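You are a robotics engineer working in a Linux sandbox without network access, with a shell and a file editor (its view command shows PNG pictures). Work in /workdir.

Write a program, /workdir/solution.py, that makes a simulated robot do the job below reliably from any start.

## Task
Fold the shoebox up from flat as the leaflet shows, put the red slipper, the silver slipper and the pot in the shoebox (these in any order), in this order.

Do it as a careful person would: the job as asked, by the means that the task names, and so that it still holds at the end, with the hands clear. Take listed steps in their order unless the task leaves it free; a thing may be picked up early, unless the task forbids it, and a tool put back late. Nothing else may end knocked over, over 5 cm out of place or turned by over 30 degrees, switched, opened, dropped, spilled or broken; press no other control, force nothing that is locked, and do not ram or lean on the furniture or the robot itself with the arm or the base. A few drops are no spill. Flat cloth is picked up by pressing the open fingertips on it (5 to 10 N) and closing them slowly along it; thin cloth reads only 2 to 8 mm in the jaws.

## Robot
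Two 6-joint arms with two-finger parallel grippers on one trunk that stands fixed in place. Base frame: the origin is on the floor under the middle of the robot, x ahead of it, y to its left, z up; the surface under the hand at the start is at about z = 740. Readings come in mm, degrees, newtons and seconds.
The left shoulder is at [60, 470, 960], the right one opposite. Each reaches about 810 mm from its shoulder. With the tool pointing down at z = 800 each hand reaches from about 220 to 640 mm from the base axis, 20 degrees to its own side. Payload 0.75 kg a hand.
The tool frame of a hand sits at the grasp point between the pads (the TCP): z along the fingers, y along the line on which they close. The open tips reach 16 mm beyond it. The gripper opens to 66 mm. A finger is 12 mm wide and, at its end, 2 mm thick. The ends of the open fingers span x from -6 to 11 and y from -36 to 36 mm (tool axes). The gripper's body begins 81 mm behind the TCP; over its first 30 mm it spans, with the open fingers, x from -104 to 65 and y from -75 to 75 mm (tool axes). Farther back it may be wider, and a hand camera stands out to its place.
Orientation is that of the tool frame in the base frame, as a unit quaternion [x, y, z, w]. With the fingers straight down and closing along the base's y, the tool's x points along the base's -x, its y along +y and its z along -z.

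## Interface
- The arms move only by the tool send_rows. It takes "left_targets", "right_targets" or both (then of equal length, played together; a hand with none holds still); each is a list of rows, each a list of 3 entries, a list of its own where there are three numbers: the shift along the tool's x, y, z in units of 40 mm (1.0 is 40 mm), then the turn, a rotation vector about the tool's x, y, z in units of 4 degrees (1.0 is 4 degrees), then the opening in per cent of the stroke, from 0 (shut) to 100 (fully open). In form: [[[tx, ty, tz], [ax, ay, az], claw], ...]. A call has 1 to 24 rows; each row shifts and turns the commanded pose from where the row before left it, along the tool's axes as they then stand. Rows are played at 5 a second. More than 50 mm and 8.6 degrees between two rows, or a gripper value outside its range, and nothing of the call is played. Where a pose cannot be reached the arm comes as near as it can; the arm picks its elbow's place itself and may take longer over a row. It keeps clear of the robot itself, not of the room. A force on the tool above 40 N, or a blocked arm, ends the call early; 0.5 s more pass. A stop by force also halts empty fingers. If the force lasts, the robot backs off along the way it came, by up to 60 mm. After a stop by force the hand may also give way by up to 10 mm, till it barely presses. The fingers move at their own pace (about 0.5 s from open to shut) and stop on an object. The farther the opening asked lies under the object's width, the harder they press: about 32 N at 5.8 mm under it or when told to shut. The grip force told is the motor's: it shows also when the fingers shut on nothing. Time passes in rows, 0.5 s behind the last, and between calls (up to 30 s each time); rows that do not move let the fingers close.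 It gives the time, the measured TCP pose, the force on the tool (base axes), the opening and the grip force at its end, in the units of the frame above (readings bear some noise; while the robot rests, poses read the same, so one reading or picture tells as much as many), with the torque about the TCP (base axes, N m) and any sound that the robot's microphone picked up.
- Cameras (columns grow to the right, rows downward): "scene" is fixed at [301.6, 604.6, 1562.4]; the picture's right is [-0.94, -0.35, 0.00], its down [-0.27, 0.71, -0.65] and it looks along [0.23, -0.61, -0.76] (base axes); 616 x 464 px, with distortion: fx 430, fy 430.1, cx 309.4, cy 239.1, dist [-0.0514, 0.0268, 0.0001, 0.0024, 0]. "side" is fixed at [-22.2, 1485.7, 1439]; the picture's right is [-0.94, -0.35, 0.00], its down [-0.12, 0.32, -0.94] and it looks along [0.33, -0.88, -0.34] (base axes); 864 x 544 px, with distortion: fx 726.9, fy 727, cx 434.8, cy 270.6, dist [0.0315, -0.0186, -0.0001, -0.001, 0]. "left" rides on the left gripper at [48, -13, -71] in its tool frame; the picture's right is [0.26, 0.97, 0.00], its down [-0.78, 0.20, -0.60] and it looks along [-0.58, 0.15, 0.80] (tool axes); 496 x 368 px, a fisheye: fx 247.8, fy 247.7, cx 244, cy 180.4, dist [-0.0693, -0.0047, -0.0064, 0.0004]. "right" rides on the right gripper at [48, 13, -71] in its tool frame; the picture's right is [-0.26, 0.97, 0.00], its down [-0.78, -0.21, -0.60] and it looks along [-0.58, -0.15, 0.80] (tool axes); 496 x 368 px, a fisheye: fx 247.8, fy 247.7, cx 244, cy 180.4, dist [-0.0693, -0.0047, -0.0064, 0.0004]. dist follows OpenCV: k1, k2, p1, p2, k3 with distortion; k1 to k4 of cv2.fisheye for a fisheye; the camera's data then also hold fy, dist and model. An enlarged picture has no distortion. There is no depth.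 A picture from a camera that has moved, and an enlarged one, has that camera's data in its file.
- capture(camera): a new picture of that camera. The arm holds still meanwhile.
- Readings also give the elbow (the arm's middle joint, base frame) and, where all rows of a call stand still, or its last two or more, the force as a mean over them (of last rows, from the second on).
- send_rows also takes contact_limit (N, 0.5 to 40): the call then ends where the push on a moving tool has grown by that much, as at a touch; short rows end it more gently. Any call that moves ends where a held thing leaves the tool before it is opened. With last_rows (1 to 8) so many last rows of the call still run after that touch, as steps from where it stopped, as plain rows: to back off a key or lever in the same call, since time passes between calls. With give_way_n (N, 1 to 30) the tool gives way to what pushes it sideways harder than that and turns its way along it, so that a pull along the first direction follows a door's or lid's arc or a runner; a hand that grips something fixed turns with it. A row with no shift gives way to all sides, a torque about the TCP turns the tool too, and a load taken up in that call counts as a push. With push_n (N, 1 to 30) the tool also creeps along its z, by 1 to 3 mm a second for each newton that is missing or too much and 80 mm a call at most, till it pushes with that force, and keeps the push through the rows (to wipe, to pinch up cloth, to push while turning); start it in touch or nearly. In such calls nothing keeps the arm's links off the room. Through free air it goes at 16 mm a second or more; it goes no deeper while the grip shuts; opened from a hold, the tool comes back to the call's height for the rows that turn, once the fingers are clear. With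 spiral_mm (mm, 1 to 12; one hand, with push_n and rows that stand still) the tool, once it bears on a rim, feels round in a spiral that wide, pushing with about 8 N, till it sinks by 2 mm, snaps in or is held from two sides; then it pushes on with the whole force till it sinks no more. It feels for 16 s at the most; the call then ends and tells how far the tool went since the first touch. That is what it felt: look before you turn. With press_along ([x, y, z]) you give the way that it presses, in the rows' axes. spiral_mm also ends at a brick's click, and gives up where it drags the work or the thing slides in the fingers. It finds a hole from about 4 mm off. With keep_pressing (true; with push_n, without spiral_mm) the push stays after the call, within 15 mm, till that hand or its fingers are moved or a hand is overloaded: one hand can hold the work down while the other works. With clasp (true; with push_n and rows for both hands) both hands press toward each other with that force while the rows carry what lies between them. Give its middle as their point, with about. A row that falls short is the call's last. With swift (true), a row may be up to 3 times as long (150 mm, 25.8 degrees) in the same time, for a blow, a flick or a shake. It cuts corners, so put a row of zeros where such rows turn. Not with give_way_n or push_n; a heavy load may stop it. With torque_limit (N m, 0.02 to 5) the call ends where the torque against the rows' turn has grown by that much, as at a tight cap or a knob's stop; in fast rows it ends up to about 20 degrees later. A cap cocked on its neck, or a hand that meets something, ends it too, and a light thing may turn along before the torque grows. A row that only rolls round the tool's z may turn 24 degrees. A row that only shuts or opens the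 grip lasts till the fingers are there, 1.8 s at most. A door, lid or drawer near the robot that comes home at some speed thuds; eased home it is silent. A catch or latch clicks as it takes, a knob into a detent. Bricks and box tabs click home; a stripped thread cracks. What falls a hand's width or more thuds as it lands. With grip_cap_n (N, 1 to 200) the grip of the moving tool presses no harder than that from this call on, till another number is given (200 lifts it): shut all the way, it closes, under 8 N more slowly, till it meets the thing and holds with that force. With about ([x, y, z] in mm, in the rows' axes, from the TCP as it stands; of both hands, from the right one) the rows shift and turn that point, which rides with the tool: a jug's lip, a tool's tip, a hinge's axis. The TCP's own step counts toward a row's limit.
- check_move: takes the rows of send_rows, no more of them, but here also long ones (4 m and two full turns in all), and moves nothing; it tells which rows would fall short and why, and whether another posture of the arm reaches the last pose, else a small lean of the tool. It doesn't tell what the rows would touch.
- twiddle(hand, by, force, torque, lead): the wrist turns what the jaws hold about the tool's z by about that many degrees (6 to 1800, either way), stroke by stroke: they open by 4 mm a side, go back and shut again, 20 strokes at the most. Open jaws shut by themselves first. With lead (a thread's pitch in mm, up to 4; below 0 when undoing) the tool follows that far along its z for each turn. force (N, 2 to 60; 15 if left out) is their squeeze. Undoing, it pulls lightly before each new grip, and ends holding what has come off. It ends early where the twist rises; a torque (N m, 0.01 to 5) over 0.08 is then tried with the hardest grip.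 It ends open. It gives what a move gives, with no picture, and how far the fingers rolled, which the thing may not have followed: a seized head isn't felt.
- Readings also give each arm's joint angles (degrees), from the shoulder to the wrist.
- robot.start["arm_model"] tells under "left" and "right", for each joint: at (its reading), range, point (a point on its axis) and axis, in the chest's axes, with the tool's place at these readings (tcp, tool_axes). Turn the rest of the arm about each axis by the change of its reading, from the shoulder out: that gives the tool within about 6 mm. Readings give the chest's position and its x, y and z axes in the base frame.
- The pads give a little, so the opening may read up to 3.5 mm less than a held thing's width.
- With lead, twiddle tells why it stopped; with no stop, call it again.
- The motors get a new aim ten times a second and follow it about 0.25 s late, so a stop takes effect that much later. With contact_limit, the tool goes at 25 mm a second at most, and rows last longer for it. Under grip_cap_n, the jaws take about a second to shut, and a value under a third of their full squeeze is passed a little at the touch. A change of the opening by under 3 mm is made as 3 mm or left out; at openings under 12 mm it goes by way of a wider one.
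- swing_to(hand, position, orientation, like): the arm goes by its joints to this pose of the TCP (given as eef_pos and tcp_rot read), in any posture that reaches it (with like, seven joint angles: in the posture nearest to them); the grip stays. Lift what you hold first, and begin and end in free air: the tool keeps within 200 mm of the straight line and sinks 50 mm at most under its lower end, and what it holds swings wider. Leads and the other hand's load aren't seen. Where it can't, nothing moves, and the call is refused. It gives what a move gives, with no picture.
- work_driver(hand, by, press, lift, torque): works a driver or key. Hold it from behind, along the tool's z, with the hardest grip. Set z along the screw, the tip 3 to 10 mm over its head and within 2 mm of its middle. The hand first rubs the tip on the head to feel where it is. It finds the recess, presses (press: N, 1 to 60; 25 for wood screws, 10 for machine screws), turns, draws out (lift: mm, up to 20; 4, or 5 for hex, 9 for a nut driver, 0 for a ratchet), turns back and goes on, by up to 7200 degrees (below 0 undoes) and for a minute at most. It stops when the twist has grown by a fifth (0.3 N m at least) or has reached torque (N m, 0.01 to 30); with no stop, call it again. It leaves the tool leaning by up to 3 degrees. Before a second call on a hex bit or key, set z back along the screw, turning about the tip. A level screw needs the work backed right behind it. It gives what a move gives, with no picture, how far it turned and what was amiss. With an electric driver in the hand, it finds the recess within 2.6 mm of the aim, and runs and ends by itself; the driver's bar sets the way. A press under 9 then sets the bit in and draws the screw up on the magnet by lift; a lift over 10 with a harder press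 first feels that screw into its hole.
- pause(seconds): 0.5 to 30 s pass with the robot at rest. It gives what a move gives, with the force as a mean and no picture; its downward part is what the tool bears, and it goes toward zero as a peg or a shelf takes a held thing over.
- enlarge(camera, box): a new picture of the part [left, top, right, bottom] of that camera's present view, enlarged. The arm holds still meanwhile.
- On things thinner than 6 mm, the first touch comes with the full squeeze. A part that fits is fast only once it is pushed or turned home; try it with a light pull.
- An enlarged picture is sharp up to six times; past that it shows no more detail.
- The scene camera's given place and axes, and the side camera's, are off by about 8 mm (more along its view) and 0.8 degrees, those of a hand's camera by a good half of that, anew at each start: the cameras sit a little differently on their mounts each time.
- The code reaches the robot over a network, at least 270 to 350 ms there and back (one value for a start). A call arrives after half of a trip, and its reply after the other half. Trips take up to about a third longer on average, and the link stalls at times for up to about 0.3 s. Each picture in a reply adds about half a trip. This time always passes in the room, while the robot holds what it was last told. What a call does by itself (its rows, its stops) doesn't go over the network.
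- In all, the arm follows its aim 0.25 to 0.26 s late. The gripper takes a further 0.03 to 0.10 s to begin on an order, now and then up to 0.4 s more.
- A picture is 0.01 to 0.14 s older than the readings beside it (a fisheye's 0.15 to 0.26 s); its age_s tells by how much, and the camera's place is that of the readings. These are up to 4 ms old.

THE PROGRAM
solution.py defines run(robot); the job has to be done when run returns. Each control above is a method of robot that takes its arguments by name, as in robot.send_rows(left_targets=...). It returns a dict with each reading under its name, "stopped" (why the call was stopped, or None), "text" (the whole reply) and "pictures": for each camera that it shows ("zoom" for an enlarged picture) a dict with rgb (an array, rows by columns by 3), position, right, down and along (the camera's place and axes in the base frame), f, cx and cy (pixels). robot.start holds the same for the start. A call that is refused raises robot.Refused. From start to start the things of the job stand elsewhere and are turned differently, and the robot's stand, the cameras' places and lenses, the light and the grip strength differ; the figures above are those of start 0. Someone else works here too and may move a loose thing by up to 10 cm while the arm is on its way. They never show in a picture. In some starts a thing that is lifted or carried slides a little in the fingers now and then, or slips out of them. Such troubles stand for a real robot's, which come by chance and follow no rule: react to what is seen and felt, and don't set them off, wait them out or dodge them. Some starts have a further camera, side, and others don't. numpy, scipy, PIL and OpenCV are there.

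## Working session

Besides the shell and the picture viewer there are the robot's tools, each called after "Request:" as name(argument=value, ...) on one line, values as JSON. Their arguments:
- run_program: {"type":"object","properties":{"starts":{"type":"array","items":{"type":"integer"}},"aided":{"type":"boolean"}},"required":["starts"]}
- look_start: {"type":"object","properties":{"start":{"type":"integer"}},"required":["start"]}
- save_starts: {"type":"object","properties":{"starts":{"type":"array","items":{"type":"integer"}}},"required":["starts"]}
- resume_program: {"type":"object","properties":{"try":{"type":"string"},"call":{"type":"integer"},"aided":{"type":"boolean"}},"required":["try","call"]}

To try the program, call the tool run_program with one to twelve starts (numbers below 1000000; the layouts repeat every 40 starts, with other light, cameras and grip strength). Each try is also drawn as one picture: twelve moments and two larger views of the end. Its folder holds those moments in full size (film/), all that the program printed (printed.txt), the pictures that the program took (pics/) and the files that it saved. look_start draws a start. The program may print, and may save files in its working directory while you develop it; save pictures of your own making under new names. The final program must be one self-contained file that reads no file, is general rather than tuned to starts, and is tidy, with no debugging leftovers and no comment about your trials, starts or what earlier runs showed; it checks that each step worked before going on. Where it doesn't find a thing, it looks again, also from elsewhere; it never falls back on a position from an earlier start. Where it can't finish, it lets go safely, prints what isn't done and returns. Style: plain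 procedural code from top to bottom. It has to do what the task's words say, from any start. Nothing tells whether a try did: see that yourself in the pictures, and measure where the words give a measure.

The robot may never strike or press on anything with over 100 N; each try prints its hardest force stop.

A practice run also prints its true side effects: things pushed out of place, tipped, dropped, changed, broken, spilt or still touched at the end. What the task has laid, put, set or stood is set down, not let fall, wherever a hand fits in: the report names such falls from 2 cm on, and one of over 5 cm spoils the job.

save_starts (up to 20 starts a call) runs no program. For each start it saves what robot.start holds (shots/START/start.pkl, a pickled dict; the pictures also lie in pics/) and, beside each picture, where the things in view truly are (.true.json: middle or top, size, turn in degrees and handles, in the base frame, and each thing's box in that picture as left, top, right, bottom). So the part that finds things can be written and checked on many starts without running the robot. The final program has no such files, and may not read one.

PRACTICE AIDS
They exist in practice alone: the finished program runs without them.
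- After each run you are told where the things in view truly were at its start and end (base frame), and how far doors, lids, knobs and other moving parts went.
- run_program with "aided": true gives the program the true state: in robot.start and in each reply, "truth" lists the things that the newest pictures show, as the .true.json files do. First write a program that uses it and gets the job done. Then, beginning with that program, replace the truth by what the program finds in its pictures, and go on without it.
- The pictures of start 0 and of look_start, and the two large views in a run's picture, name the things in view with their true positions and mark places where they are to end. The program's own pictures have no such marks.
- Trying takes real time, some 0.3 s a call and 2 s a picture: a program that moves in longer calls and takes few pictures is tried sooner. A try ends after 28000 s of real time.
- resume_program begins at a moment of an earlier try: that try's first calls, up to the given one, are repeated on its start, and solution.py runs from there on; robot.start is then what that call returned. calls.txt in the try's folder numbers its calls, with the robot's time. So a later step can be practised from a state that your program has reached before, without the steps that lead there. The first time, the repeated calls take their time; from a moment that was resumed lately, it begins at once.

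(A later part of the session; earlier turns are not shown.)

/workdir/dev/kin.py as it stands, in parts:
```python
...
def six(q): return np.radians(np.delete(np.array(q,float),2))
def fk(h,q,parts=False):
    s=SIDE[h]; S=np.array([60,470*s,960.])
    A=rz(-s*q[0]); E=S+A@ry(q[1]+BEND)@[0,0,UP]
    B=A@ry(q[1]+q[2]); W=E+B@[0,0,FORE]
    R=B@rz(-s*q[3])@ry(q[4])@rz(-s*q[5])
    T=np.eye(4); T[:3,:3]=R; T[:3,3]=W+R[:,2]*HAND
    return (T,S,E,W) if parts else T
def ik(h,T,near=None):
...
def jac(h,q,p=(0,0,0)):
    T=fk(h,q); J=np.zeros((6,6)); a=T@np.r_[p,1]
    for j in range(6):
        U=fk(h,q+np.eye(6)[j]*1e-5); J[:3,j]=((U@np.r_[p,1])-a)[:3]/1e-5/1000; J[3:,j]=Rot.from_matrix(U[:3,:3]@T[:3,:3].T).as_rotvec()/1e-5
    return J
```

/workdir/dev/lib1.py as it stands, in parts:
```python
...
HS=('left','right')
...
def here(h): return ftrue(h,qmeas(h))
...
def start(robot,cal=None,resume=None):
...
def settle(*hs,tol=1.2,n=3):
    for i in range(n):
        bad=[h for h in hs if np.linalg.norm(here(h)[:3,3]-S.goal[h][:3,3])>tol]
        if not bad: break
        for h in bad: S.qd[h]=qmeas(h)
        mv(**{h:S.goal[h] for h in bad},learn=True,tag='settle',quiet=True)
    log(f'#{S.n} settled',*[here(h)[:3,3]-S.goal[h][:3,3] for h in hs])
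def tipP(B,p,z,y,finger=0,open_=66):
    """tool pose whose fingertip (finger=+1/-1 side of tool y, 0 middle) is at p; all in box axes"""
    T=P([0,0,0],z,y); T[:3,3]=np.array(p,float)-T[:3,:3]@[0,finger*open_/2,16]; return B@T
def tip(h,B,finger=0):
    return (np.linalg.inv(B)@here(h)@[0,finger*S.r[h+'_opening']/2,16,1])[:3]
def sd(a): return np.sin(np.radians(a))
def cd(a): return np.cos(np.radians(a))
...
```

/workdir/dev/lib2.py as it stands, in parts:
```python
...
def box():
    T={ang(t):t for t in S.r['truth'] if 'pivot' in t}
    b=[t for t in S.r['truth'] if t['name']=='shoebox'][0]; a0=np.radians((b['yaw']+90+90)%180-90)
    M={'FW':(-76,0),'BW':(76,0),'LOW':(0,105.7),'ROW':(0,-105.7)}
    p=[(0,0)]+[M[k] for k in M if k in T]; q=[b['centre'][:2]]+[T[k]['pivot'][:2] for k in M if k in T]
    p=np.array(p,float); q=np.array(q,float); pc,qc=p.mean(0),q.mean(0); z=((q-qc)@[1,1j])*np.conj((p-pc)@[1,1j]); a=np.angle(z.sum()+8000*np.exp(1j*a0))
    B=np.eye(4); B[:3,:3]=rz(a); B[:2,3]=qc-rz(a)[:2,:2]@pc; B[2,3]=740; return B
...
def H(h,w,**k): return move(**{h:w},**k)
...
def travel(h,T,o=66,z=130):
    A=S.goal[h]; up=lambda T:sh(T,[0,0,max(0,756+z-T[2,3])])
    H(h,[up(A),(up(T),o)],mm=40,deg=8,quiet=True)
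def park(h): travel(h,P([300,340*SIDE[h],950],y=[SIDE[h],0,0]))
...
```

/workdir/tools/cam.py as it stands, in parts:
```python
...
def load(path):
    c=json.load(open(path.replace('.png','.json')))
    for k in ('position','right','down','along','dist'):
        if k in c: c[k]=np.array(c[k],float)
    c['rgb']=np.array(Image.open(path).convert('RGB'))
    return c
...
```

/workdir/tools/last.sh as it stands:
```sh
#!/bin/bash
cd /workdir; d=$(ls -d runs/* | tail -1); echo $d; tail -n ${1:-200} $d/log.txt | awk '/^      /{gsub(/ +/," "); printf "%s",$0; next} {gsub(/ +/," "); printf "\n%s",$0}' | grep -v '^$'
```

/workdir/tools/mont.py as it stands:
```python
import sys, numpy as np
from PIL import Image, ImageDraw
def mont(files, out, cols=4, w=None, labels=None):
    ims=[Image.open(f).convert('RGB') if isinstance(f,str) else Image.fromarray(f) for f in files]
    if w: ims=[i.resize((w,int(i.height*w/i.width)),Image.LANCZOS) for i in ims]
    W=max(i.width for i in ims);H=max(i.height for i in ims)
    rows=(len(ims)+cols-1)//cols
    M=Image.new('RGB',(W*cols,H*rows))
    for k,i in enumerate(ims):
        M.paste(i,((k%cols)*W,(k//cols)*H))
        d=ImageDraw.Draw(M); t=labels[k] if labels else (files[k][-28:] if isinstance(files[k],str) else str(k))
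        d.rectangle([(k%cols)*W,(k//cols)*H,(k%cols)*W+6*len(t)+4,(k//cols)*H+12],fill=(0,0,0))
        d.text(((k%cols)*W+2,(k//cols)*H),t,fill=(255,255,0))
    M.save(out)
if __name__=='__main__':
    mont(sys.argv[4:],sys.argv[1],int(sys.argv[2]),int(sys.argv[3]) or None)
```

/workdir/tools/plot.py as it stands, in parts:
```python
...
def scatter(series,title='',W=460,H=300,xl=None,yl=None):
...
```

Request:
run_program(starts=[39], aided=true)

```text
start 39: the program ran to its end; ended at 93 s after 42 calls; force stops 0; side effects: none; picture: runs/017_start39/film.png
truly, at the start (base frame, mm): shoebox middle [411.0, -17.0, 741.0], turned -91.0 degrees; red slipper middle [403.0, 336.0, 758.0], turned -56.0 degrees; shoebox inside top [415.0, -17.0, 742.0], turned -91.0 degrees; silver slipper middle [327.0, -298.0, 758.0], turned 14.0 degrees; pot middle [534.0, -286.0, 759.0], turned -86.0 degrees; shoebox left front ear middle [311.0, 123.0, 741.0], turned to 0.0 degrees (shut 90.0, open 0.0); shoebox right front ear middle [305.0, -152.0, 741.0], turned to 0.0 degrees (shut 90.0, open 0.0); shoebox right outer wall middle [408.0, -152.0, 741.0], turned to 0.0 degrees (shut 90.0, open 0.0); shoebox right wall top middle [407.0, -182.0, 741.0], turned to 0.0 degrees (shut 90.0, open 0.0); shoebox front wall middle [307.0, -15.0, 741.0], turned to 0.0 degrees (shut 90.0, open 0.0); shoebox right inner wall middle [407.0, -213.0, 741.0], turned to 0.0 degrees (shut 90.0, open 0.0); shoebox left outer wall middle [414.0, 117.0, 741.0], turned to 0.0 degrees (shut 90.0, open 0.0); shoebox left wall top middle [415.0, 148.0, 741.0], turned to 0.0 degrees (shut 90.0, open 0.0); shoebox left inner wall middle [416.0, 178.0, 741.0], turned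 to 0.0 degrees (shut 90.0, open 0.0); shoebox right back ear middle [511.0, -157.0, 741.0], turned to 0.0 degrees (shut 90.0, open 0.0); shoebox left back ear middle [517.0, 118.0, 741.0], turned to 0.0 degrees (shut 90.0, open 0.0)
truly, at the end (base frame, mm): shoebox middle [381.0, -8.0, 741.0], turned -93.0 degrees; red slipper middle [403.0, 336.0, 758.0], turned -56.0 degrees; shoebox inside top [385.0, -8.0, 742.0], turned -93.0 degrees; silver slipper middle [326.0, -298.0, 758.0], turned 14.0 degrees; pot middle [534.0, -286.0, 759.0], turned -86.0 degrees; shoebox right back ear middle [478.0, -150.0, 742.0], turned to 1.0 degrees (shut 90.0, open 0.0); shoebox back wall middle [485.0, -13.0, 741.0], turned to 0.1 degrees (shut 90.0, open 0.0); shoebox right outer wall middle [375.0, -142.0, 741.0], turned to 0.0 degrees (shut 90.0, open 0.0); shoebox right wall top middle [373.0, -173.0, 741.0], turned to -0.0 degrees (shut 90.0, open 0.0); shoebox right inner wall middle [372.0, -204.0, 741.0], turned to -0.0 degrees (shut 90.0, open 0.0); shoebox right front ear middle [272.0, -141.0, 741.0], turned to 0.0 degrees (shut 90.0, open 0.0); shoebox front wall middle [276.0, -3.0, 741.0], turned to 0.0 degrees (shut 90.0, open 0.0); shoebox left back ear middle [490.0, 125.0, 741.0], turned to 0.1 degrees (shut 90.0, open 0.0); shoebox left outer wall middle [387.0, 126.0, 741.0], turned to 0.0 degrees (shut 90.0, open 0.0); shoebox leaflet middle [711.0, 37.0, 873.0], turned -86.0 degrees; shoebox left inner wall middle [390.0, 187.0, 741.0], turned to -0.0 degrees (shut 90.0, open 0.0)
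truly, parts that move: shoebox left front ear turns from 90 (shut) to 0 (open) degrees: 0 at the start, 0 to 0 on the way, 0 at the end; shoebox right front ear turns from 90 (shut) to 0 (open) degrees: 0 at the start, 0 to 0 on the way, 0 at the end; shoebox right outer wall turns from 90 (shut) to 0 (open) degrees: 0 at the start, 0 to 0.2 on the way, 0 at the end; shoebox right wall top turns from 90 (shut) to 0 (open) degrees: 0 at the start, 0 to 0 on the way, -0 at the end; shoebox front wall turns from 90 (shut) to 0 (open) degrees: 0 at the start, 0 to 0.1 on the way, 0 at the end; shoebox right inner wall turns from 90 (shut) to 0 (open) degrees: 0 at the start, 0 to 0 on the way, -0 at the end; shoebox left outer wall turns from 90 (shut) to 0 (open) degrees: 0 at the start, 0 to 0 on the way, 0 at the end; shoebox left wall top turns from 90 (shut) to 0 (open) degrees: 0 at the start, 0 to 0 on the way, 0 at the end
```

```bash
cd /workdir; tools/last.sh
```

```text
runs/017_start39
#5 pin L[0 3 2] F[-1 3 19] o61 [413, -20] -91/0 
#6 drag L[4 0 4] F[ 10 -10 0] o60 [390, -14] -90/0 
#14 settled [-1.6 -2.1 -3. ]
#15 touch R[2 2 5] F[-8 -8 14] o66 [391, -12] -90/0  [69.1, 135.0] 65.9 0.0 A 0.0
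#16 close R[2 2 5] F[-4 -4 14] o62 [391, -12] -90/0  [71.4, 133.3] 61.9 8.0 A 0.2
#17 load R[ 4 1 10] F[10 9 5] o58 [391, -12] -90/0  [71.6, 130.0] 58.5 0.1 A 0.2
#18 roll R[2 1 7] F[7 7 4] o49 [392, -12] -90/0  [70.9, 116.8] 49.0 0.1 A 0.2
#20 up R[-1 -1 -4] F[-1 0 -4] o66 [387, -12] -91/0 
#25 settled [ 0.7 -0.2 -0.7]
#26 touch R[1 0 5] F[-9 -9 13] o66 [388, -12] -91/0  [70.3, 136.2] 65.9 0.0 A 0.2
#27 close R[2 1 5] F[-10 -10 13] o61 [389, -10] -91/0  [71.6, 132.8] 61.2 5.7 A 0.3
#28 load R[2 0 9] F[12 9 4] o58 [388, -11] -91/0  [71.6, 130.0] 58.5 0.1 A 0.1
#29 roll R[2 0 8] F[10 7 3] o49 [389, -11] -91/0  [71.8, 117.7] 49.0 0.0 A 0.1
#31 up R[-1 -3 -4] F[-0 -1 -4] o66 [384, -10] -92/0 
#36 settled [ 2. -0.5 0.2]
#37 touch R[ 1 -1 5] F[-10 -9 12] o66 [385, -9] -91/0  [69.6, 135.5] 65.9 0.0 A 0.1
#38 close R[ 2 -1 5] F[-8 -7 11] o59 [386, -9] -91/0 RBE=2  [73.2, 132.3] 59.1 0.3 A -0.1
#39 load R[ 3 -2 9] F[11 7 5] o58 [384, -9] -92/0 RBE=1  [73.3, 131.8] 58.5 0.2 A 0.0
#40 roll R[ 1 -1 8] F[8 8 4] o49 [384, -9] -92/0 RBE=1  [73.0, 118.8] 48.8 0.0 A 0.0
#42 up R[-1 -3 -4] F[ 0 0 -4] o66 [381, -8] -93/0 RBE=1 
```

```bash
cd /workdir; cat > solution.py <<'E'
import sys,time; sys.path.insert(0,'/workdir/dev')
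from lib2 import *
def sweep(h,su,name):
    s=SIDE[h]; n=np.array([su,0,0.]); y=np.array([s,0,0]); f=-np.sign(n@y); along=np.array([0,s*88,0]); B=box(); d0=73
    def L(t,d,z,o): return tipP(B,n*(d+33)+along+[0,0,z],n*sd(t)+[0,0,-cd(t)],y,0,o)
    travel(h,L(-3,d0,45,66)); H(h,L(-3,d0,14,66),mm=6,quiet=True); settle(h)
    for t in (-3.5,-2.8,-2.1,-1.4,-.7,0,.7,1.4,0,-.7,-1.4,-2.1,-2.8):
        r=H(h,L(t,d0,-4,66),mm=3,quiet=True); a,b=tip(h,B,f),tip(h,B,-f); M=here(h)[:3,0]@np.array(r[h+'_moment'])
        log(f"t {t} meas {np.degrees((b[2]-a[2])/66):.2f} zin {a[2]:.2f} zout {b[2]:.2f} M {M:.2f} F",np.array(r[h+'_force']).round(0))
    park(h)
def run(robot):
    start(robot,resume=('/workdir/runs/017_start39',7))
    park('left')
    sweep('right',1,'BW'); sweep('left',-1,'FW')
E
```

```text
(no output)
```

Request:
resume_program(try="017_start39", call=7, aided=true)

```text
start 39: the program ran to its end; ended at 83 s after 40 calls; force stops 0; side effects: none; picture: runs/018_start39/film.png
truly, at the start (base frame, mm): shoebox middle [411.0, -17.0, 741.0], turned -91.0 degrees; red slipper middle [403.0, 336.0, 758.0], turned -56.0 degrees; shoebox inside top [415.0, -17.0, 742.0], turned -91.0 degrees; silver slipper middle [327.0, -298.0, 758.0], turned 14.0 degrees; pot middle [534.0, -286.0, 759.0], turned -86.0 degrees; shoebox left front ear middle [311.0, 123.0, 741.0], turned to 0.0 degrees (shut 90.0, open 0.0); shoebox right front ear middle [305.0, -152.0, 741.0], turned to 0.0 degrees (shut 90.0, open 0.0); shoebox right outer wall middle [408.0, -152.0, 741.0], turned to 0.0 degrees (shut 90.0, open 0.0); shoebox right wall top middle [407.0, -182.0, 741.0], turned to 0.0 degrees (shut 90.0, open 0.0); shoebox front wall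 middle [307.0, -15.0, 741.0], turned to 0.0 degrees (shut 90.0, open 0.0); shoebox right inner wall middle [407.0, -213.0, 741.0], turned to 0.0 degrees (shut 90.0, open 0.0); shoebox left outer wall middle [414.0, 117.0, 741.0], turned to 0.0 degrees (shut 90.0, open 0.0); shoebox left wall top middle [415.0, 148.0, 741.0], turned to 0.0 degrees (shut 90.0, open 0.0); shoebox left inner wall middle [416.0, 178.0, 741.0], turned to 0.0 degrees (shut 90.0, open 0.0); shoebox right back ear middle [511.0, -157.0, 741.0], turned to 0.0 degrees (shut 90.0, open 0.0); shoebox left back ear middle [517.0, 118.0, 741.0], turned to 0.0 degrees (shut 90.0, open 0.0)
truly, at the end (base frame, mm): shoebox middle [394.0, -15.0, 741.0], turned -89.0 degrees; red slipper middle [403.0, 336.0, 758.0], turned -56.0 degrees; shoebox inside top [398.0, -14.0, 742.0], turned -89.0 degrees; silver slipper middle [326.0, -298.0, 758.0], turned 14.0 degrees; pot middle [534.0, -286.0, 759.0], turned -86.0 degrees; shoebox right inner wall middle [399.0, -210.0, 741.0], turned to -0.0 degrees (shut 90.0, open 0.0); shoebox left inner wall middle [389.0, 181.0, 741.0], turned to -0.0 degrees (shut 90.0, open 0.0); shoebox right front ear middle [295.0, -155.0, 741.0], turned to 0.0 degrees (shut 90.0, open 0.0); shoebox right wall top middle [399.0, -180.0, 741.0], turned to -0.0 degrees (shut 90.0, open 0.0); shoebox left wall top middle [390.0, 151.0, 741.0], turned to -0.0 degrees (shut 90.0, open 0.0); shoebox right outer wall middle [398.0, -149.0, 741.0], turned to 0.1 degrees (shut 90.0, open 0.0); shoebox left front ear middle [288.0, 121.0, 741.0], turned to 0.1 degrees (shut 90.0, open 0.0); shoebox left outer wall middle [391.0, 120.0, 741.0], turned to 0.1 degrees (shut 90.0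, open 0.0); shoebox right back ear middle [501.0, -150.0, 741.0], turned to 0.0 degrees (shut 90.0, open 0.0); shoebox left back ear middle [494.0, 126.0, 741.0], turned to 0.0 degrees (shut 90.0, open 0.0); shoebox front wall middle [290.0, -17.0, 741.0], turned to 0.1 degrees (shut 90.0, open 0.0)
truly, parts that move: shoebox left front ear turns from 90 (shut) to 0 (open) degrees: 0 at the start, 0 to 0.1 on the way, 0.1 at the end; shoebox right front ear turns from 90 (shut) to 0 (open) degrees: 0 at the start, 0 to 0 on the way, 0 at the end; shoebox right outer wall turns from 90 (shut) to 0 (open) degrees: 0 at the start, 0 to 0.2 on the way, 0.1 at the end; shoebox right wall top turns from 90 (shut) to 0 (open) degrees: 0 at the start, 0 to 0 on the way, -0 at the end; shoebox front wall turns from 90 (shut) to 0 (open) degrees: 0 at the start, 0 to 0.1 on the way, 0.1 at the end; shoebox right inner wall turns from 90 (shut) to 0 (open) degrees: 0 at the start, 0 to 0 on the way, -0 at the end; shoebox left outer wall turns from 90 (shut) to 0 (open) degrees: 0 at the start, 0 to 0.1 on the way, 0.1 at the end; shoebox left wall top turns from 90 (shut) to 0 (open) degrees: 0 at the start, 0 to 0 on the way, -0 at the end
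```

```bash
cd /workdir; tools/last.sh
```

```text
runs/018_start39
FAR right 592
FAR right 591
#14 settled [-1.2 -1. -1.6]
t -3.5 meas -2.90 zin 2.51 zout -0.83 M 0.05 F [-6. -4. 14.]
t -2.8 meas -2.24 zin 2.21 zout -0.38 M 0.01 F [10. 10. 2.]
t -2.1 meas -1.63 zin 1.83 zout -0.04 M -0.42 F [12. 9. 3.]
t -1.4 meas -1.11 zin 1.96 zout 0.69 M -0.28 F [6. 7. 4.]
t -0.7 meas -0.59 zin 2.01 zout 1.33 M -0.39 F [11. 9. 4.]
t 0 meas 0.33 zin 1.99 zout 2.37 M -0.50 F [9. 8. 5.]
t 0.7 meas 1.19 zin 1.98 zout 3.35 M -0.56 F [7. 7. 6.]
t 1.4 meas 1.64 zin 2.15 zout 4.04 M -0.56 F [9. 7. 6.]
t 0 meas 0.26 zin 1.73 zout 2.03 M -0.29 F [-10. -9. 12.]
t -0.7 meas -0.50 zin 1.91 zout 1.33 M -0.25 F [-11. -9. 12.]
t -1.4 meas -1.09 zin 1.94 zout 0.69 M -0.16 F [-10. -9. 12.]
t -2.1 meas -1.81 zin 1.38 zout -0.70 M -0.21 F [-10. -10. 11.]
t -2.8 meas -2.42 zin 2.50 zout -0.28 M 0.46 F [-11. -8. 11.]
FAR right 591
#33 settled [-1.5 3.3 -4.5]
t -3.5 meas -3.05 zin 3.58 zout 0.07 M 1.57 F [-3. 8. 35.]
t -2.8 meas -2.44 zin 2.80 zout -0.01 M 0.93 F [-10. 19. 28.]
t -2.1 meas -1.59 zin 2.07 zout 0.23 M 0.87 F [-9. 20. 26.]
t -1.4 meas -1.19 zin 1.25 zout -0.12 M -0.03 F [-9. 14. 26.]
t -0.7 meas -0.82 zin 1.61 zout 0.67 M -0.54 F [-8. 13. 22.]
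t 0 meas -0.13 zin 1.41 zout 1.26 M -0.77 F [-9. 14. 22.]
t 0.7 meas 0.39 zin 1.42 zout 1.87 M -0.78 F [-8. 14. 21.]
t 1.4 meas 1.02 zin 1.68 zout 2.87 M -0.74 F [-9. 12. 20.]
t 0 meas -0.35 zin 1.76 zout 1.35 M -0.05 F [ 4. -7. 3.]
t -0.7 meas -0.81 zin 1.90 zout 0.97 M -0.06 F [ 4. -6. 4.]
t -1.4 meas -1.56 zin 2.35 zout 0.55 M 0.13 F [ 3. -4. -1.]
t -2.1 meas -2.59 zin 3.50 zout 0.52 M 0.40 F [ 4. -5. 4.]
t -2.8 meas -3.08 zin 4.21 zout 0.66 M 0.44 F [ 3. -3. 6.]
```

```bash
cd /workdir; cat > tools/dyn.py <<'E'
import sys,glob,pickle; sys.path.insert(0,'/workdir/dev')
from kin import *
np.set_printoptions(precision=2,suppress=True,linewidth=200)
def pose(r,h):
    T=np.eye(4); T[:3,:3]=Rot.from_quat(r[h+'_tcp_rot']).as_matrix(); T[:3,3]=r[h+'_eef_pos']; return T
def data(pat):
    D=[]
    for f in sorted(glob.glob(pat)):
        R=[e for e in pickle.load(open(f,'rb')) if 'time' in e['r']]
        for p,e in zip(R[:-1],R[1:]):
            for h in ('left','right'):
                r=e['r']
                if r['stopped'] or 'out of reach' in r['text'] or np.abs(e['cmd'][h]-p['cmd'][h]).max()<1e-6: continue
                qj=six(r[h+'_joint angles']); qi=ik(h,pose(r,h),qj); qc=ik(h,e['cmd'][h],qj); qp=six(p['r'][h+'_joint angles'])
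                tau=jac(h,qi).T@np.r_[r.get(h+'_mean force',r[h+'_force']),r[h+'_moment']]
                D.append(dict(f=f,n=e['n'],h=h,qj=qj,q=qi,qc=qc,dq=qj-qp,tau=tau,tag=e['tag'],dt=r['time']-p['r']['time'],z=pose(r,h)[2,3]))
    return D
if __name__=='__main__':
    D=data('runs/0*/rec.pkl'); print(len(D))
    print('ik-joint',np.degrees(np.mean([d['q']-d['qj'] for d in D],0)),np.degrees(np.std([d['q']-d['qj'] for d in D],0)))
    for h in ('left','right'):
      for st in ('start39','start19'):
        E=[d for d in D if d['h']==h and st in d['f']]
        if len(E)<10: continue
        for j in range(6):
            e=np.array([d['qc'][j]-d['q'][j] for d in E]); t=np.array([d['tau'][j] for d in E]); rad=np.array([np.hypot(*(fk(h,d['q'],1)[3]-fk(h,d['q'],1)[1])[:2]) for d in E])
            ok=np.abs(e)<.1
            A=np.c_[-t,np.ones(len(t)),(rad-450)/100]; x=np.linalg.lstsq(A[ok],e[ok],rcond=None)[0]; res=e-A@x
            print(h,st,j,'kp %.1f off %.2f rad %.2f res %.3f deg  tau range %.2f %.2f'%(1/x[0],np.degrees(x[1]),np.degrees(x[2]),np.degrees(np.std(res[ok])),*np.percentile(t,[5,95])))
E
python3 tools/dyn.py
```

```text
824
ik-joint [ 0.   -0.02  0.02 -0.   -0.03  0.05] [0.04 0.05 0.08 0.08 0.08 0.09]
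left start39 0 kp 189.6 off 0.03 rad 0.03 res 0.201 deg  tau range -1.72 1.03
left start39 1 kp 165.7 off -1.09 rad -0.14 res 0.928 deg  tau range -7.37 2.56
left start39 2 kp 334.0 off -0.21 rad -0.04 res 0.339 deg  tau range -3.20 3.59
left start39 3 kp 104.0 off 0.06 rad -0.03 res 0.274 deg  tau range -0.63 0.38
left start39 4 kp 2313.0 off -0.09 rad 0.02 res 0.383 deg  tau range -2.05 3.07
left start39 5 kp 16.9 off -0.01 rad 0.03 res 0.337 deg  tau range -0.08 0.16
left start19 0 kp 185.7 off 0.04 rad 0.02 res 0.144 deg  tau range -0.29 0.37
left start19 1 kp 124.8 off -0.06 rad 0.12 res 0.760 deg  tau range -1.87 2.50
left start19 2 kp 335.6 off -0.18 rad 0.02 res 0.230 deg  tau range -3.08 3.38
left start19 3 kp -142.1 off -0.15 rad -0.01 res 0.242 deg  tau range -0.19 0.16
left start19 4 kp -4731.8 off -0.07 rad 0.17 res 0.276 deg  tau range -1.84 1.98
left start19 5 kp -146.3 off 0.05 rad 0.11 res 0.272 deg  tau range -0.06 0.06
right start39 0 kp 454.4 off -0.22 rad 0.08 res 0.588 deg  tau range -0.66 0.72
right start39 1 kp 300.9 off -0.17 rad 0.12 res 1.856 deg  tau range -6.08 2.38
right start39 2 kp 368.5 off -0.48 rad -0.30 res 1.153 deg  tau range -3.72 3.22
right start39 3 kp -573.6 off 0.26 rad -0.01 res 1.016 deg  tau range -0.31 0.35
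right start39 4 kp -973.0 off 0.15 rad 0.21 res 1.296 deg  tau range -2.44 3.12
right start39 5 kp -15.1 off -0.42 rad 0.28 res 0.870 deg  tau range -0.07 0.05
right start19 0 kp 221.2 off -0.06 rad 0.08 res 0.120 deg  tau range -0.52 0.40
right start19 1 kp 156.5 off -0.27 rad 0.04 res 0.858 deg  tau range -1.84 2.54
right start19 2 kp 327.3 off -0.08 rad 0.11 res 0.294 deg  tau range -3.05 3.48
right start19 3 kp 704.7 off 0.45 rad -0.18 res 0.431 deg  tau range -0.21 0.18
right start19 4 kp -565.8 off -0.08 rad -0.02 res 0.296 deg  tau range -2.02 2.53
right start19 5 kp 25.2 off -0.49 rad 0.27 res 0.424 deg  tau range -0.06 0.04
```

```bash
cd /workdir; cat > /tmp/a.py <<'E'
import sys; sys.path.insert(0,'/workdir/tools')
from dyn import *
from plot import *
import inspect,plot; print(inspect.getsource(plot)[:900])
D=data('runs/01[3-8]*/rec.pkl')
seen=set();E=[]
for d in D:
    k=(d['h'],tuple(d['qj'].round(5)))
    if k not in seen: seen.add(k); E.append(d)
print(len(E))
for d in E:
    if d['h']=='left' and '018' in d['f'] and d['n']>26 or d['h']=='right' and '018' in d['f'] and d['n']>9:
        print(d['n'],d['h'][0],d['tag'],'dq',np.degrees(d['dq']).round(1),'e',np.degrees(d['qc']-d['q']).round(2),'tau',d['tau'].round(1))
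E
python3 /tmp/a.py
```

```text
import numpy as np, cv2
def scatter(series,title='',W=460,H=300,xl=None,yl=None):
    im=np.full((H,W,3),255,np.uint8); X=np.concatenate([s[0] for s in series]); Y=np.concatenate([s[1] for s in series])
    x0,x1=xl or (X.min(),X.max()); y0,y1=yl or (Y.min(),Y.max()); x1+=1e-6;y1+=1e-6
    f=lambda x,y:(int(40+(x-x0)/(x1-x0)*(W-50)),int(H-20-(y-y0)/(y1-y0)*(H-40)))
    for t in np.linspace(0,1,5):
        y=y0+t*(y1-y0); cv2.line(im,f(x0,y),f(x1,y),(225,225,225)); cv2.putText(im,f'{y:.2f}',(0,f(x0,y)[1]+3),0,.35,(0,0,0))
        x=x0+t*(x1-x0); cv2.putText(im,f'{x:.1f}',(f(x,y0)[0]-15,H-5),0,.35,(0,0,0))
    cv2.line(im,f(x0,0),f(x1,0),(150,150,150))
    C=[(220,0,0),(0,0,220),(255,140,0),(0,170,170),(0,150,0),(150,0,150),(0,0,0),(120,120,120)]
    for s,c in zip(series,C):
        for x,y in zip(*s[:2]): cv2.circle(im,f(x,y),2,c,-1)
    cv2.putText(im,title,(150,12),0,.45,(0,0,0)); retu
223
10 r  dq [ 19.2  67.8 -76.    2.9   7.8 -70.2] e [ 0.24  0.39 -2.37  0.12  1.02 -0.32] tau [-0.3  1.8  3.7 -0.3  2.8 -0. ]
11 r  dq [  0.2   7.8   7.6   0.2 -15.3  -1. ] e [ 0.07  0.03 -0.9  -0.08  0.22  0.09] tau [-0.4 -2.2 -1.1 -0.1  0.   0. ]
12 r settle dq [ 0.  -0.1 -0.4 -0.3  0.3  0.4] e [-0.04 -2.51 -1.49 -0.03  0.48  0.19] tau [-0.6  1.6 -0.1 -0.2 -0.9 -0. ]
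13 r settle dq [ 0.  -0.2 -0.4  0.   0.1  0. ] e [-0.13 -2.51 -1.28  0.21  0.51  0.15] tau [ 0.   3.1  1.8 -0.1  0.1 -0. ]
14 r settle dq [ 0.   0.  -0.3  0.   0.3  0. ] e [-0.14 -2.42 -1.21  0.22  0.51  0.14] tau [-0.1  2.6  1.6 -0.1  0.2 -0. ]
15 r  dq [-0.2  1.8 -1.3  0.3 -1.   0.2] e [-0.15  0.85 -0.92  0.31 -0.42 -0.77] tau [ 0.3 -6.1 -1.5 -0.   1.6  0.2]
16 r  dq [ 0.2 -1.   2.  -0.3 -1.7 -0.1] e [ 0.15 -1.58 -0.19 -0.16  0.13  0.16] tau [ 0.4 -4.  -4.9  0.1 -2.8 -0. ]
17 r  dq [ 0.1 -0.6  1.2 -0.2 -1.2  0.1] e [ 0.21 -1.47 -0.41 -0.33  0.32  0.29] tau [-0.6 -4.3 -5.1  0.  -2.6 -0. ]
18 r  dq [ 0.1 -0.4  0.7 -0.4 -0.7  0.3] e [ 0.27 -1.59 -0.07 -0.47 -0.05  0.32] tau [ 0.5 -3.7 -3.7  0.3 -1.6 -0. ]
19 r  dq [ 0.2 -0.4  0.7 -0.4 -0.7  0.2] e [ 0.29 -1.7   0.22 -0.61 -0.37  0.48] tau [-0.4 -4.5 -5.   0.  -2.4 -0. ]
20 r  dq [ 0.2 -0.7  1.3 -0.7 -1.3  0.5] e [ 0.22 -1.56  0.06 -0.39 -0.24  0.34] tau [ 0.1 -4.6 -4.6  0.3 -2.   0. ]
21 r  dq [ 0.2 -0.6  1.2 -0.6 -1.2  0.4] e [ 0.18 -1.33 -0.22 -0.31  0.02  0.2 ] tau [ 0.4 -4.6 -4.2  0.3 -1.5 -0. ]
22 r  dq [ 0.1 -0.4  0.7 -0.2 -0.8  0.2] e [ 0.28 -1.45  0.11 -0.6  -0.34  0.59] tau [-0.2 -5.2 -4.9  0.1 -1.8  0. ]
23 r  dq [-0.3  1.2 -2.2  0.8  2.2 -0.8] e [-0.06  1.1  -1.19 -0.1   0.42  0.02] tau [ 0.2 -4.1  1.   0.2  2.8 -0. ]
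24 r  dq [-0.1  0.8 -1.6  0.3  1.6 -0.2] e [-0.18  0.72 -0.52  0.22 -0.16 -0.17] tau [ 0.3 -4.   1.   0.2  2.9 -0. ]
25 r  dq [-0.2  0.3 -0.6  0.6  0.5 -0.5] e [-0.08  0.91 -1.03 -0.03  0.4   0.1 ] tau [-0.1 -4.2  0.9  0.   2.8 -0.1]
26 r  dq [-0.1  0.8 -1.3  0.3  1.3 -0.2] e [-0.15  0.77 -0.86  0.14  0.29  0.05] tau [-0.5 -3.4  1.3 -0.   2.9 -0. ]
27 r  dq [-0.3  0.3 -0.8  0.6  0.8 -0.4] e [-0.1   0.87 -0.97  0.03  0.43  0.04] tau [ 0.6 -3.8  0.8 -0.1  2.4  0. ]
28 r  dq [-11.4 -72.3  76.   -1.7  -3.7 -11.1] e [ 0.28 -1.26 -0.21 -0.43  0.29  0.59] tau [ 0.   0.  -2.5  0.1 -1.8 -0. ]
29 l  dq [ 33.6  36.5 -33.2  -3.   -4.2  35. ] e [ 0.22  0.24 -1.77 -0.52  0.71  0.19] tau [-0.1  0.8  2.9 -0.   1.6 -0.1]
30 l  dq [  0.   12.9   3.6  -1.5 -16.4   1.5] e [-0.19 -0.27  0.24 -0.07 -0.39  0.19] tau [-0.1 -1.1 -1.   0.  -0.2  0. ]
31 l settle dq [ 0.   0.  -0.5  0.2  0.1  0.2] e [-0.19 -2.57 -0.17  0.16 -0.56 -0.2 ] tau [ 0.3  2.5  2.   0.1  0.4 -0. ]
32 l settle dq [ 0.  -0.3  0.6  0.  -0.6 -0.2] e [-0.23 -2.42  0.12  0.19  0.06 -0.35] tau [ 0.3  0.8 -2.   0.1 -1.6  0.1]
33 l settle dq [-0.1 -0.3  0.1  0.   0.4 -0.2] e [-0.19 -2.31 -0.7   0.28  0.18 -0.19] tau [-0.   2.1  1.   0.1 -0.   0. ]
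34 l  dq [ 0.   0.9  0.2 -0.4 -1.5 -0.1] e [ 0.36  1.6   0.01 -0.56 -1.44  1.42] tau [ -0.3 -12.9  -3.1   0.2   2.5  -0.3]
35 l  dq [-0.2  0.3 -0.5  0.7  0.6 -1.2] e [-0.06  1.51 -0.74 -0.   -1.06  1.11] tau [ 0.3 -7.5  3.2  0.2  4.5 -0.4]
36 l  dq [-0.4  0.2 -0.4  1.1  0.5 -1.2] e [ 0.01  1.45 -0.71 -0.18 -1.13  1.31] tau [-0.2 -7.   3.4  0.   4.5 -0.4]
37 l  dq [-0.2  0.4 -0.7  0.6  0.5  0.6] e [-0.08  1.15 -0.29  0.23 -0.97 -0.21] tau [ 0.6 -8.   1.4 -0.2  3.5 -0.1]
38 l  dq [-0.3  0.  -0.2  0.7 -0.1 -0.4] e [-0.13  1.3  -0.48  0.42 -0.61 -0.8 ] tau [ 0.2 -6.9  1.1 -0.3  2.9  0.1]
39 l  dq [-0.3  0.2 -0.4  0.9  0.5 -0.6] e [-0.11  1.31 -0.4   0.34 -0.56 -1.12] tau [ 0.3 -6.8  1.5 -0.2  2.8  0.2]
40 l  dq [-0.2  0.1 -0.3  0.7  0.4 -0.6] e [-0.15  1.41 -0.53  0.45 -0.3  -1.32] tau [-0.1 -6.7  1.3 -0.4  2.6  0.2]
41 l  dq [-0.3  0.  -0.2  0.9  0.2 -0.9] e [-0.12  1.51 -0.6   0.34 -0.18 -1.2 ] tau [ 0.5 -6.6  1.1 -0.1  2.5  0.3]
42 l  dq [ 0.5 -0.4  1.1 -1.4 -1.5  0.7] e [ 0.22 -1.11 -0.2  -0.12  0.03  0.  ] tau [-0.3 -2.9 -3.8 -0.1 -1.5  0.1]
43 l  dq [ 0.2 -0.1  0.2 -0.7 -0.4  0.7] e [ 0.38 -1.23 -0.01 -0.57 -0.2   0.64] tau [-0.4 -2.8 -3.4 -0.2 -1.2  0.1]
44 l  dq [ 0.3  0.   0.  -1.1  0.   1.1] e [ 0.31 -1.39  0.33 -0.17 -0.68  0.12] tau [-0.4 -0.4 -1.7 -0.1 -0.8  0. ]
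45 l  dq [ 0.4 -0.3  0.5 -1.3 -0.7  1.2] e [ 0.18 -1.23  0.13  0.26 -0.48 -0.17] tau [-0.6 -2.9 -3.3 -0.1 -0.9 -0. ]
46 l  dq [ 0.3 -0.1  0.1 -0.8 -0.1  0.6] e [ 0.26 -1.29  0.38 -0.06 -0.83  0.47] tau [-0.5 -3.1 -2.7 -0.1 -0.5 -0.1]
47 l  dq [-32.8 -50.2  29.4   4.3  22.4 -35.8] e [-0.68 -1.21  0.14  0.26  0.11 -0.77] tau [-0.  -0.1 -2.1  0.1 -1.5  0. ]
```

```bash
cd /workdir; cat > /tmp/a.py <<'E'
import sys; sys.path.insert(0,'/workdir/tools')
from dyn import *
from plot import *
from mont import mont
D=data('runs/01[3-8]*/rec.pkl')
seen=set();E=[]
for d in D:
    k=(d['h'],tuple(d['qj'].round(5)))
    if k not in seen: seen.add(k); E.append(d)
for d in E:
    W=np.linalg.solve(jac(d['h'],d['q']).T,d['tau']); d['W']=W; d['e']=np.degrees(d['qc']-d['q'])
    d['rad']=np.hypot(*(fk(d['h'],d['q'],1)[3]-fk(d['h'],d['q'],1)[1])[:2])
for off in (0,-100,-200):
  for h in ('left','right'):
    F=[d for d in E if d['h']==h]
    for j in range(6):
        t=np.array([(jac(h,d['q'],(0,0,off if j<3 else 0)).T@(d['W']*([1,1,1,0,0,0] if j<3 else [0,0,0,1,1,1])))[j] for d in F]); e=np.array([d['e'][j] for d in F])
        if j>2 and off: continue
        A=np.c_[-t,np.ones(len(t)),[(d['rad']-450)/100 for d in F]]; x=np.linalg.lstsq(A,e,rcond=None)[0]
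        print(off,h,j,'kp %.0f'%(57.3/x[0]),x[1:],'res %.2f'%np.std(e-A@x),'std %.2f'%np.std(e))
ims=[]
for j in range(6):
    S=[]
    for h in ('left','right'):
      for sg in (1,-1):
        F=[d for d in E if d['h']==h and d['dq'][j]*sg>0.002]
        S.append((np.array([-(jac(h,d['q'],(0,0,-200 if j<3 else 0)).T@(d['W']*([1,1,1,0,0,0] if j<3 else [0,0,0,1,1,1])))[j] for d in F]),np.array([d['e'][j] for d in F])))
    ims.append(scatter(S,f'joint {j}'))
mont(ims,'view/m.png',3)
E
python3 /tmp/a.py
```

```text
0 left 0 kp 261 [-0.02  0.03] res 0.16 std 0.20
0 left 1 kp 172 [-1.31  0.18] res 0.82 std 1.48
0 left 2 kp 385 [-0.32  0.1 ] res 0.31 std 0.45
0 left 3 kp 72 [ 0.04 -0.12] res 0.25 std 0.29
0 left 4 kp 102 [-0.12 -0.15] res 0.37 std 0.41
0 left 5 kp 16 [-0.04  0.04] res 0.32 std 0.52
0 right 0 kp 238 [0.09 0.02] res 0.19 std 0.22
0 right 1 kp 305 [-1.14  0.06] res 1.07 std 1.24
0 right 2 kp 305 [-0.86 -0.3 ] res 0.43 std 0.78
0 right 3 kp 42 [-0.14  0.03] res 0.24 std 0.28
0 right 4 kp 43 [0.27 0.13] res 0.27 std 0.47
0 right 5 kp 20 [0.11 0.07] res 0.37 std 0.40
-100 left 0 kp 219 [-0.02  0.04] res 0.15 std 0.20
-100 left 1 kp 175 [-1.39 -0.01] res 0.66 std 1.48
-100 left 2 kp 320 [-0.37  0.03] res 0.33 std 0.45
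-100 right 0 kp 218 [0.08 0.03] res 0.19 std 0.22
-100 right 1 kp 211 [-1.18 -0.04] res 0.89 std 1.24
-100 right 2 kp 220 [-0.89 -0.33] res 0.41 std 0.78
-200 left 0 kp 210 [-0.02  0.03] res 0.15 std 0.20
-200 left 1 kp 189 [-1.43 -0.16] res 0.56 std 1.48
-200 left 2 kp 389 [-0.41 -0.07] res 0.39 std 0.45
-200 right 0 kp 236 [0.07 0.03] res 0.19 std 0.22
-200 right 1 kp 186 [-1.14 -0.15] res 0.68 std 1.24
-200 right 2 kp 176 [-0.88 -0.4 ] res 0.46 std 0.78
```

View /workdir/view/m.png

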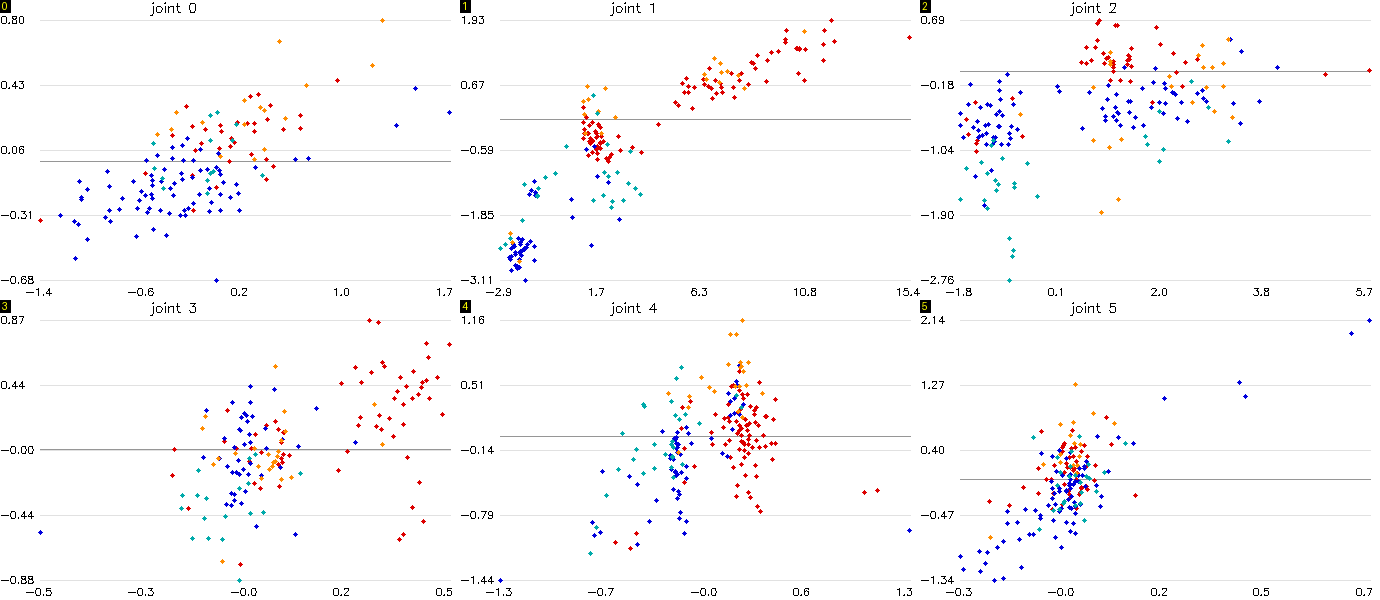

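```bash
cd /workdir; sed -n 16,18p runs/018_start39/calls.txt | cut -c1-600; python3 -c "
import pickle,numpy as np
np.set_printoptions(precision=3,suppress=True,linewidth=200)
R=pickle.load(open('runs/018_start39/rec.pkl','rb'))
e=[x for x in R if x['n']==18][0]; print(e['r']['text'][:900]); print(list(e['r'].keys()))
import sys; sys.path.insert(0,'dev'); sys.path.insert(0,'tools')
from dyn import *
for x in R:
    if 14<=x['n']<=27:
        r=x['r']; C=x['cmd']['right']; M=pose(r,'right'); qj=six(r['right_joint angles'])
        print(x['n'],'qc',np.degrees(ik('right',C,qj)).round(2),'q',np.degrees(qj),'dp',(C-M)[:3,3].round(1),'dr',np.degrees(Rot.from_matrix(C[:3,:3]@M[:3,:3].T).as_rotvec()).round(2))
"
```

```text
16 38.5 s send_rows
17 39.6 s send_rows
18 40.8 s send_rows
time: 40.8
left_eef_pos: [297.0, 336.6, 943.4]
left_tcp_rot: [0.716, 0.698, -0.003, 0.023]
left_force: [1.9, -2.0, -0.8]
left_moment: [-0.02, -0.06, 0.03]
left_opening: 65.9
left_finger_force: 0.0
left_joint angles: [28.6, -13.2, 0.0, 127.3, 1.2, 63.4, -63.4]
left_elbow: [51.0, 475.0, 1266.1]
right_eef_pos: [493.0, -97.1, 757.8]
right_tcp_rot: [-0.699, 0.714, 0.017, 0.019]
right_force: [6.5, 6.6, 3.7]
right_moment: [-0.03, 0.28, 0.03]
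right_opening: 65.9
right_finger_force: 0.1
right_joint angles: [40.0, 58.0, 0.0, 53.8, 2.3, 66.3, -49.7]
right_elbow: [278.7, -285.9, 1068.8]
right joints allow a turn about the tool's z of: [220.0, -120.0]
chest position: [-0.1, 0.2, 960.0]
chest axes: [[1.0, 0.0, 0.0001], [0.0, 1.0, 0.0], [-0.0001, 0.0, 1.0]]
['stopped', 'text', 'time', 'left_eef_pos', 'left_tcp_rot', 'left_force', 'left_moment', 'left_opening', 'left_finger_force', 'left_joint angles', 'left_elbow', 'right_eef_pos', 'right_tcp_rot', 'right_force', 'right_moment', 'right_opening', 'right_finger_force', 'right_joint angles', 'right_elbow', "right joints allow a turn about the tool's z of", 'chest position', 'chest axes', 'truth']
14 qc [ 39.61  55.72  50.05   3.14  71.26 -50.1 ] q [ 39.8  58.2  51.2   2.9  70.9 -50.2] dp [ 9.5  7.1 30.4] dr [ 2.16 -2.25 -0.32]
15 qc [ 39.47  60.78  49.03   3.52  69.39 -50.7 ] q [ 39.6  60.   49.9   3.2  69.9 -50. ] dp [ 2.9  1.7 -3.8] dr [ 0.55 -0.24  0.48]
16 qc [ 39.92  57.39  51.67   2.78  68.29 -50.01] q [ 39.8  59.   51.9   2.9  68.2 -50.1] dp [ 3.9  4.5 16.7] dr [ 0.93 -1.34  0.06]
17 qc [ 40.09  56.86  52.76   2.31  67.2  -49.69] q [ 39.9  58.4  53.1   2.7  67.  -50. ] dp [ 3.9  4.7 16.7] dr [ 0.77 -1.37  0.05]
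18 qc [ 40.27  56.34  53.83   1.84  66.13 -49.36] q [ 40.   58.   53.8   2.3  66.3 -49.7] dp [ 3.7  4.7 16.2] dr [ 0.77 -1.57  0.12]
19 qc [ 40.44  55.84  54.86   1.36  65.07 -49.01] q [ 40.2  57.6  54.5   1.9  65.6 -49.5] dp [ 3.8  4.5 15.9] dr [ 0.78 -1.75  0.02]
20 qc [ 40.62  55.35  55.87   0.86  64.02 -48.65] q [ 40.4  56.9  55.8   1.2  64.3 -49. ] dp [ 3.7  4.5 15.4] dr [ 0.86 -1.54  0.02]
21 qc [ 40.79  54.88  56.86   0.35  62.99 -48.26] q [ 40.6  56.3  57.    0.6  63.1 -48.6] dp [ 3.7  4.3 14.4] dr [ 0.78 -1.33  0.11]
22 qc [ 40.97  54.43  57.82  -0.16  61.97 -47.86] q [ 40.7  55.9  57.7   0.4  62.3 -48.4] dp [ 3.5  4.3 14. ] dr [ 0.71 -1.59 -0.07]
23 qc [ 40.34  58.15  54.36   1.15  64.92 -49.04] q [ 40.4  57.1  55.5   1.2  64.5 -49.2] dp [ 1.4  0.1 -5.1] dr [-0.28  0.2  -0.03]
24 qc [ 40.16  58.64  53.35   1.65  65.97 -49.41] q [ 40.3  57.9  53.9   1.5  66.1 -49.4] dp [ 1.3 -0.2 -4.6] dr [ 0.13  0.15 -0.1 ]
25 qc [ 39.99  59.15  52.31   2.13  67.03 -49.76] q [ 40.1  58.2  53.3   2.1  66.6 -49.9] dp [ 1.3 -0.1 -4. ] dr [-0.19  0.2  -0.16]
26 qc [ 39.82  59.67  51.25   2.6   68.1  -50.09] q [ 40.   59.   52.    2.4  67.9 -50.1] dp [ 1.3 -0.2 -3.5] dr [-0.02  0.24 -0.23]
27 qc [ 39.65  60.21  50.16   3.07  69.19 -50.4 ] q [ 39.7  59.3  51.2   3.   68.7 -50.5] dp [ 1.  -0.3 -4. ] dr [-0.18  0.28 -0.13]
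```

```bash
cd /workdir; cat > solution.py <<'E'
import sys,time; sys.path.insert(0,'/workdir/dev')
from lib2 import *
def run(robot):
    start(robot)
    rng=np.random.default_rng(1); out=[]
    base={h:None for h in HS}
    for (x,y,z,lean) in ((300,150,880,0),(430,150,850,0),(330,330,850,0),(400,200,850,35),(480,230,900,0)):
        for h in HS: base[h]=P([x,y*SIDE[h],z],[-sd(lean),0,-cd(lean)],[SIDE[h],0,0])
        go(left=base['left'],right=base['right'],mm=40)
        q0={h:ik(h,base[h]) for h in HS}; cur=np.zeros(6)
        for sp in (.15,.6,2.5,.15,.6,2.5):
            sg=np.where(cur==0,rng.choice([-1,1],6),-np.sign(cur)); new=sg*np.array([1.5,2.5,2.5,2,2,2.]); n=max(1,int(round(1.2/sp)))
            pts=[cur+(new-cur)*k for k in (.35,.7)]+[cur+(new-cur)*(.7+.3*(i+1)/n) for i in range(n)] if sp<2 else [cur+(new-cur)*.5,new]
            w={h:[fk(h,q0[h]+np.radians(p)) for p in pts] for h in HS}
            r=go(left=w['left'],right=w['right'],mm=48,deg=8.4,tag='id')
            for h in HS:
                q=ik(h,pose(r,h),q0[h]); out.append(dict(h=h,sp=sp,sg=sg,q=q,e=np.degrees(q0[h]-q)+new,F=r[h+'_force'],M=r[h+'_moment']))
            if sp==.6 and cur[0]*new[0]<0 and rng.random()<.5:
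                r=go(left=S.cmd['left'],right=S.cmd['right'],hold=4,tag='hold')
                for h in HS: log('creep',np.round(np.degrees(q0[h]-ik(h,pose(r,h),q0[h]))+new-out[-2+HS.index(h)]['e'],2).tolist())
            cur=new
    pickle.dump(out,open('id.pkl','wb'))
E
```

```text
(no output)
```

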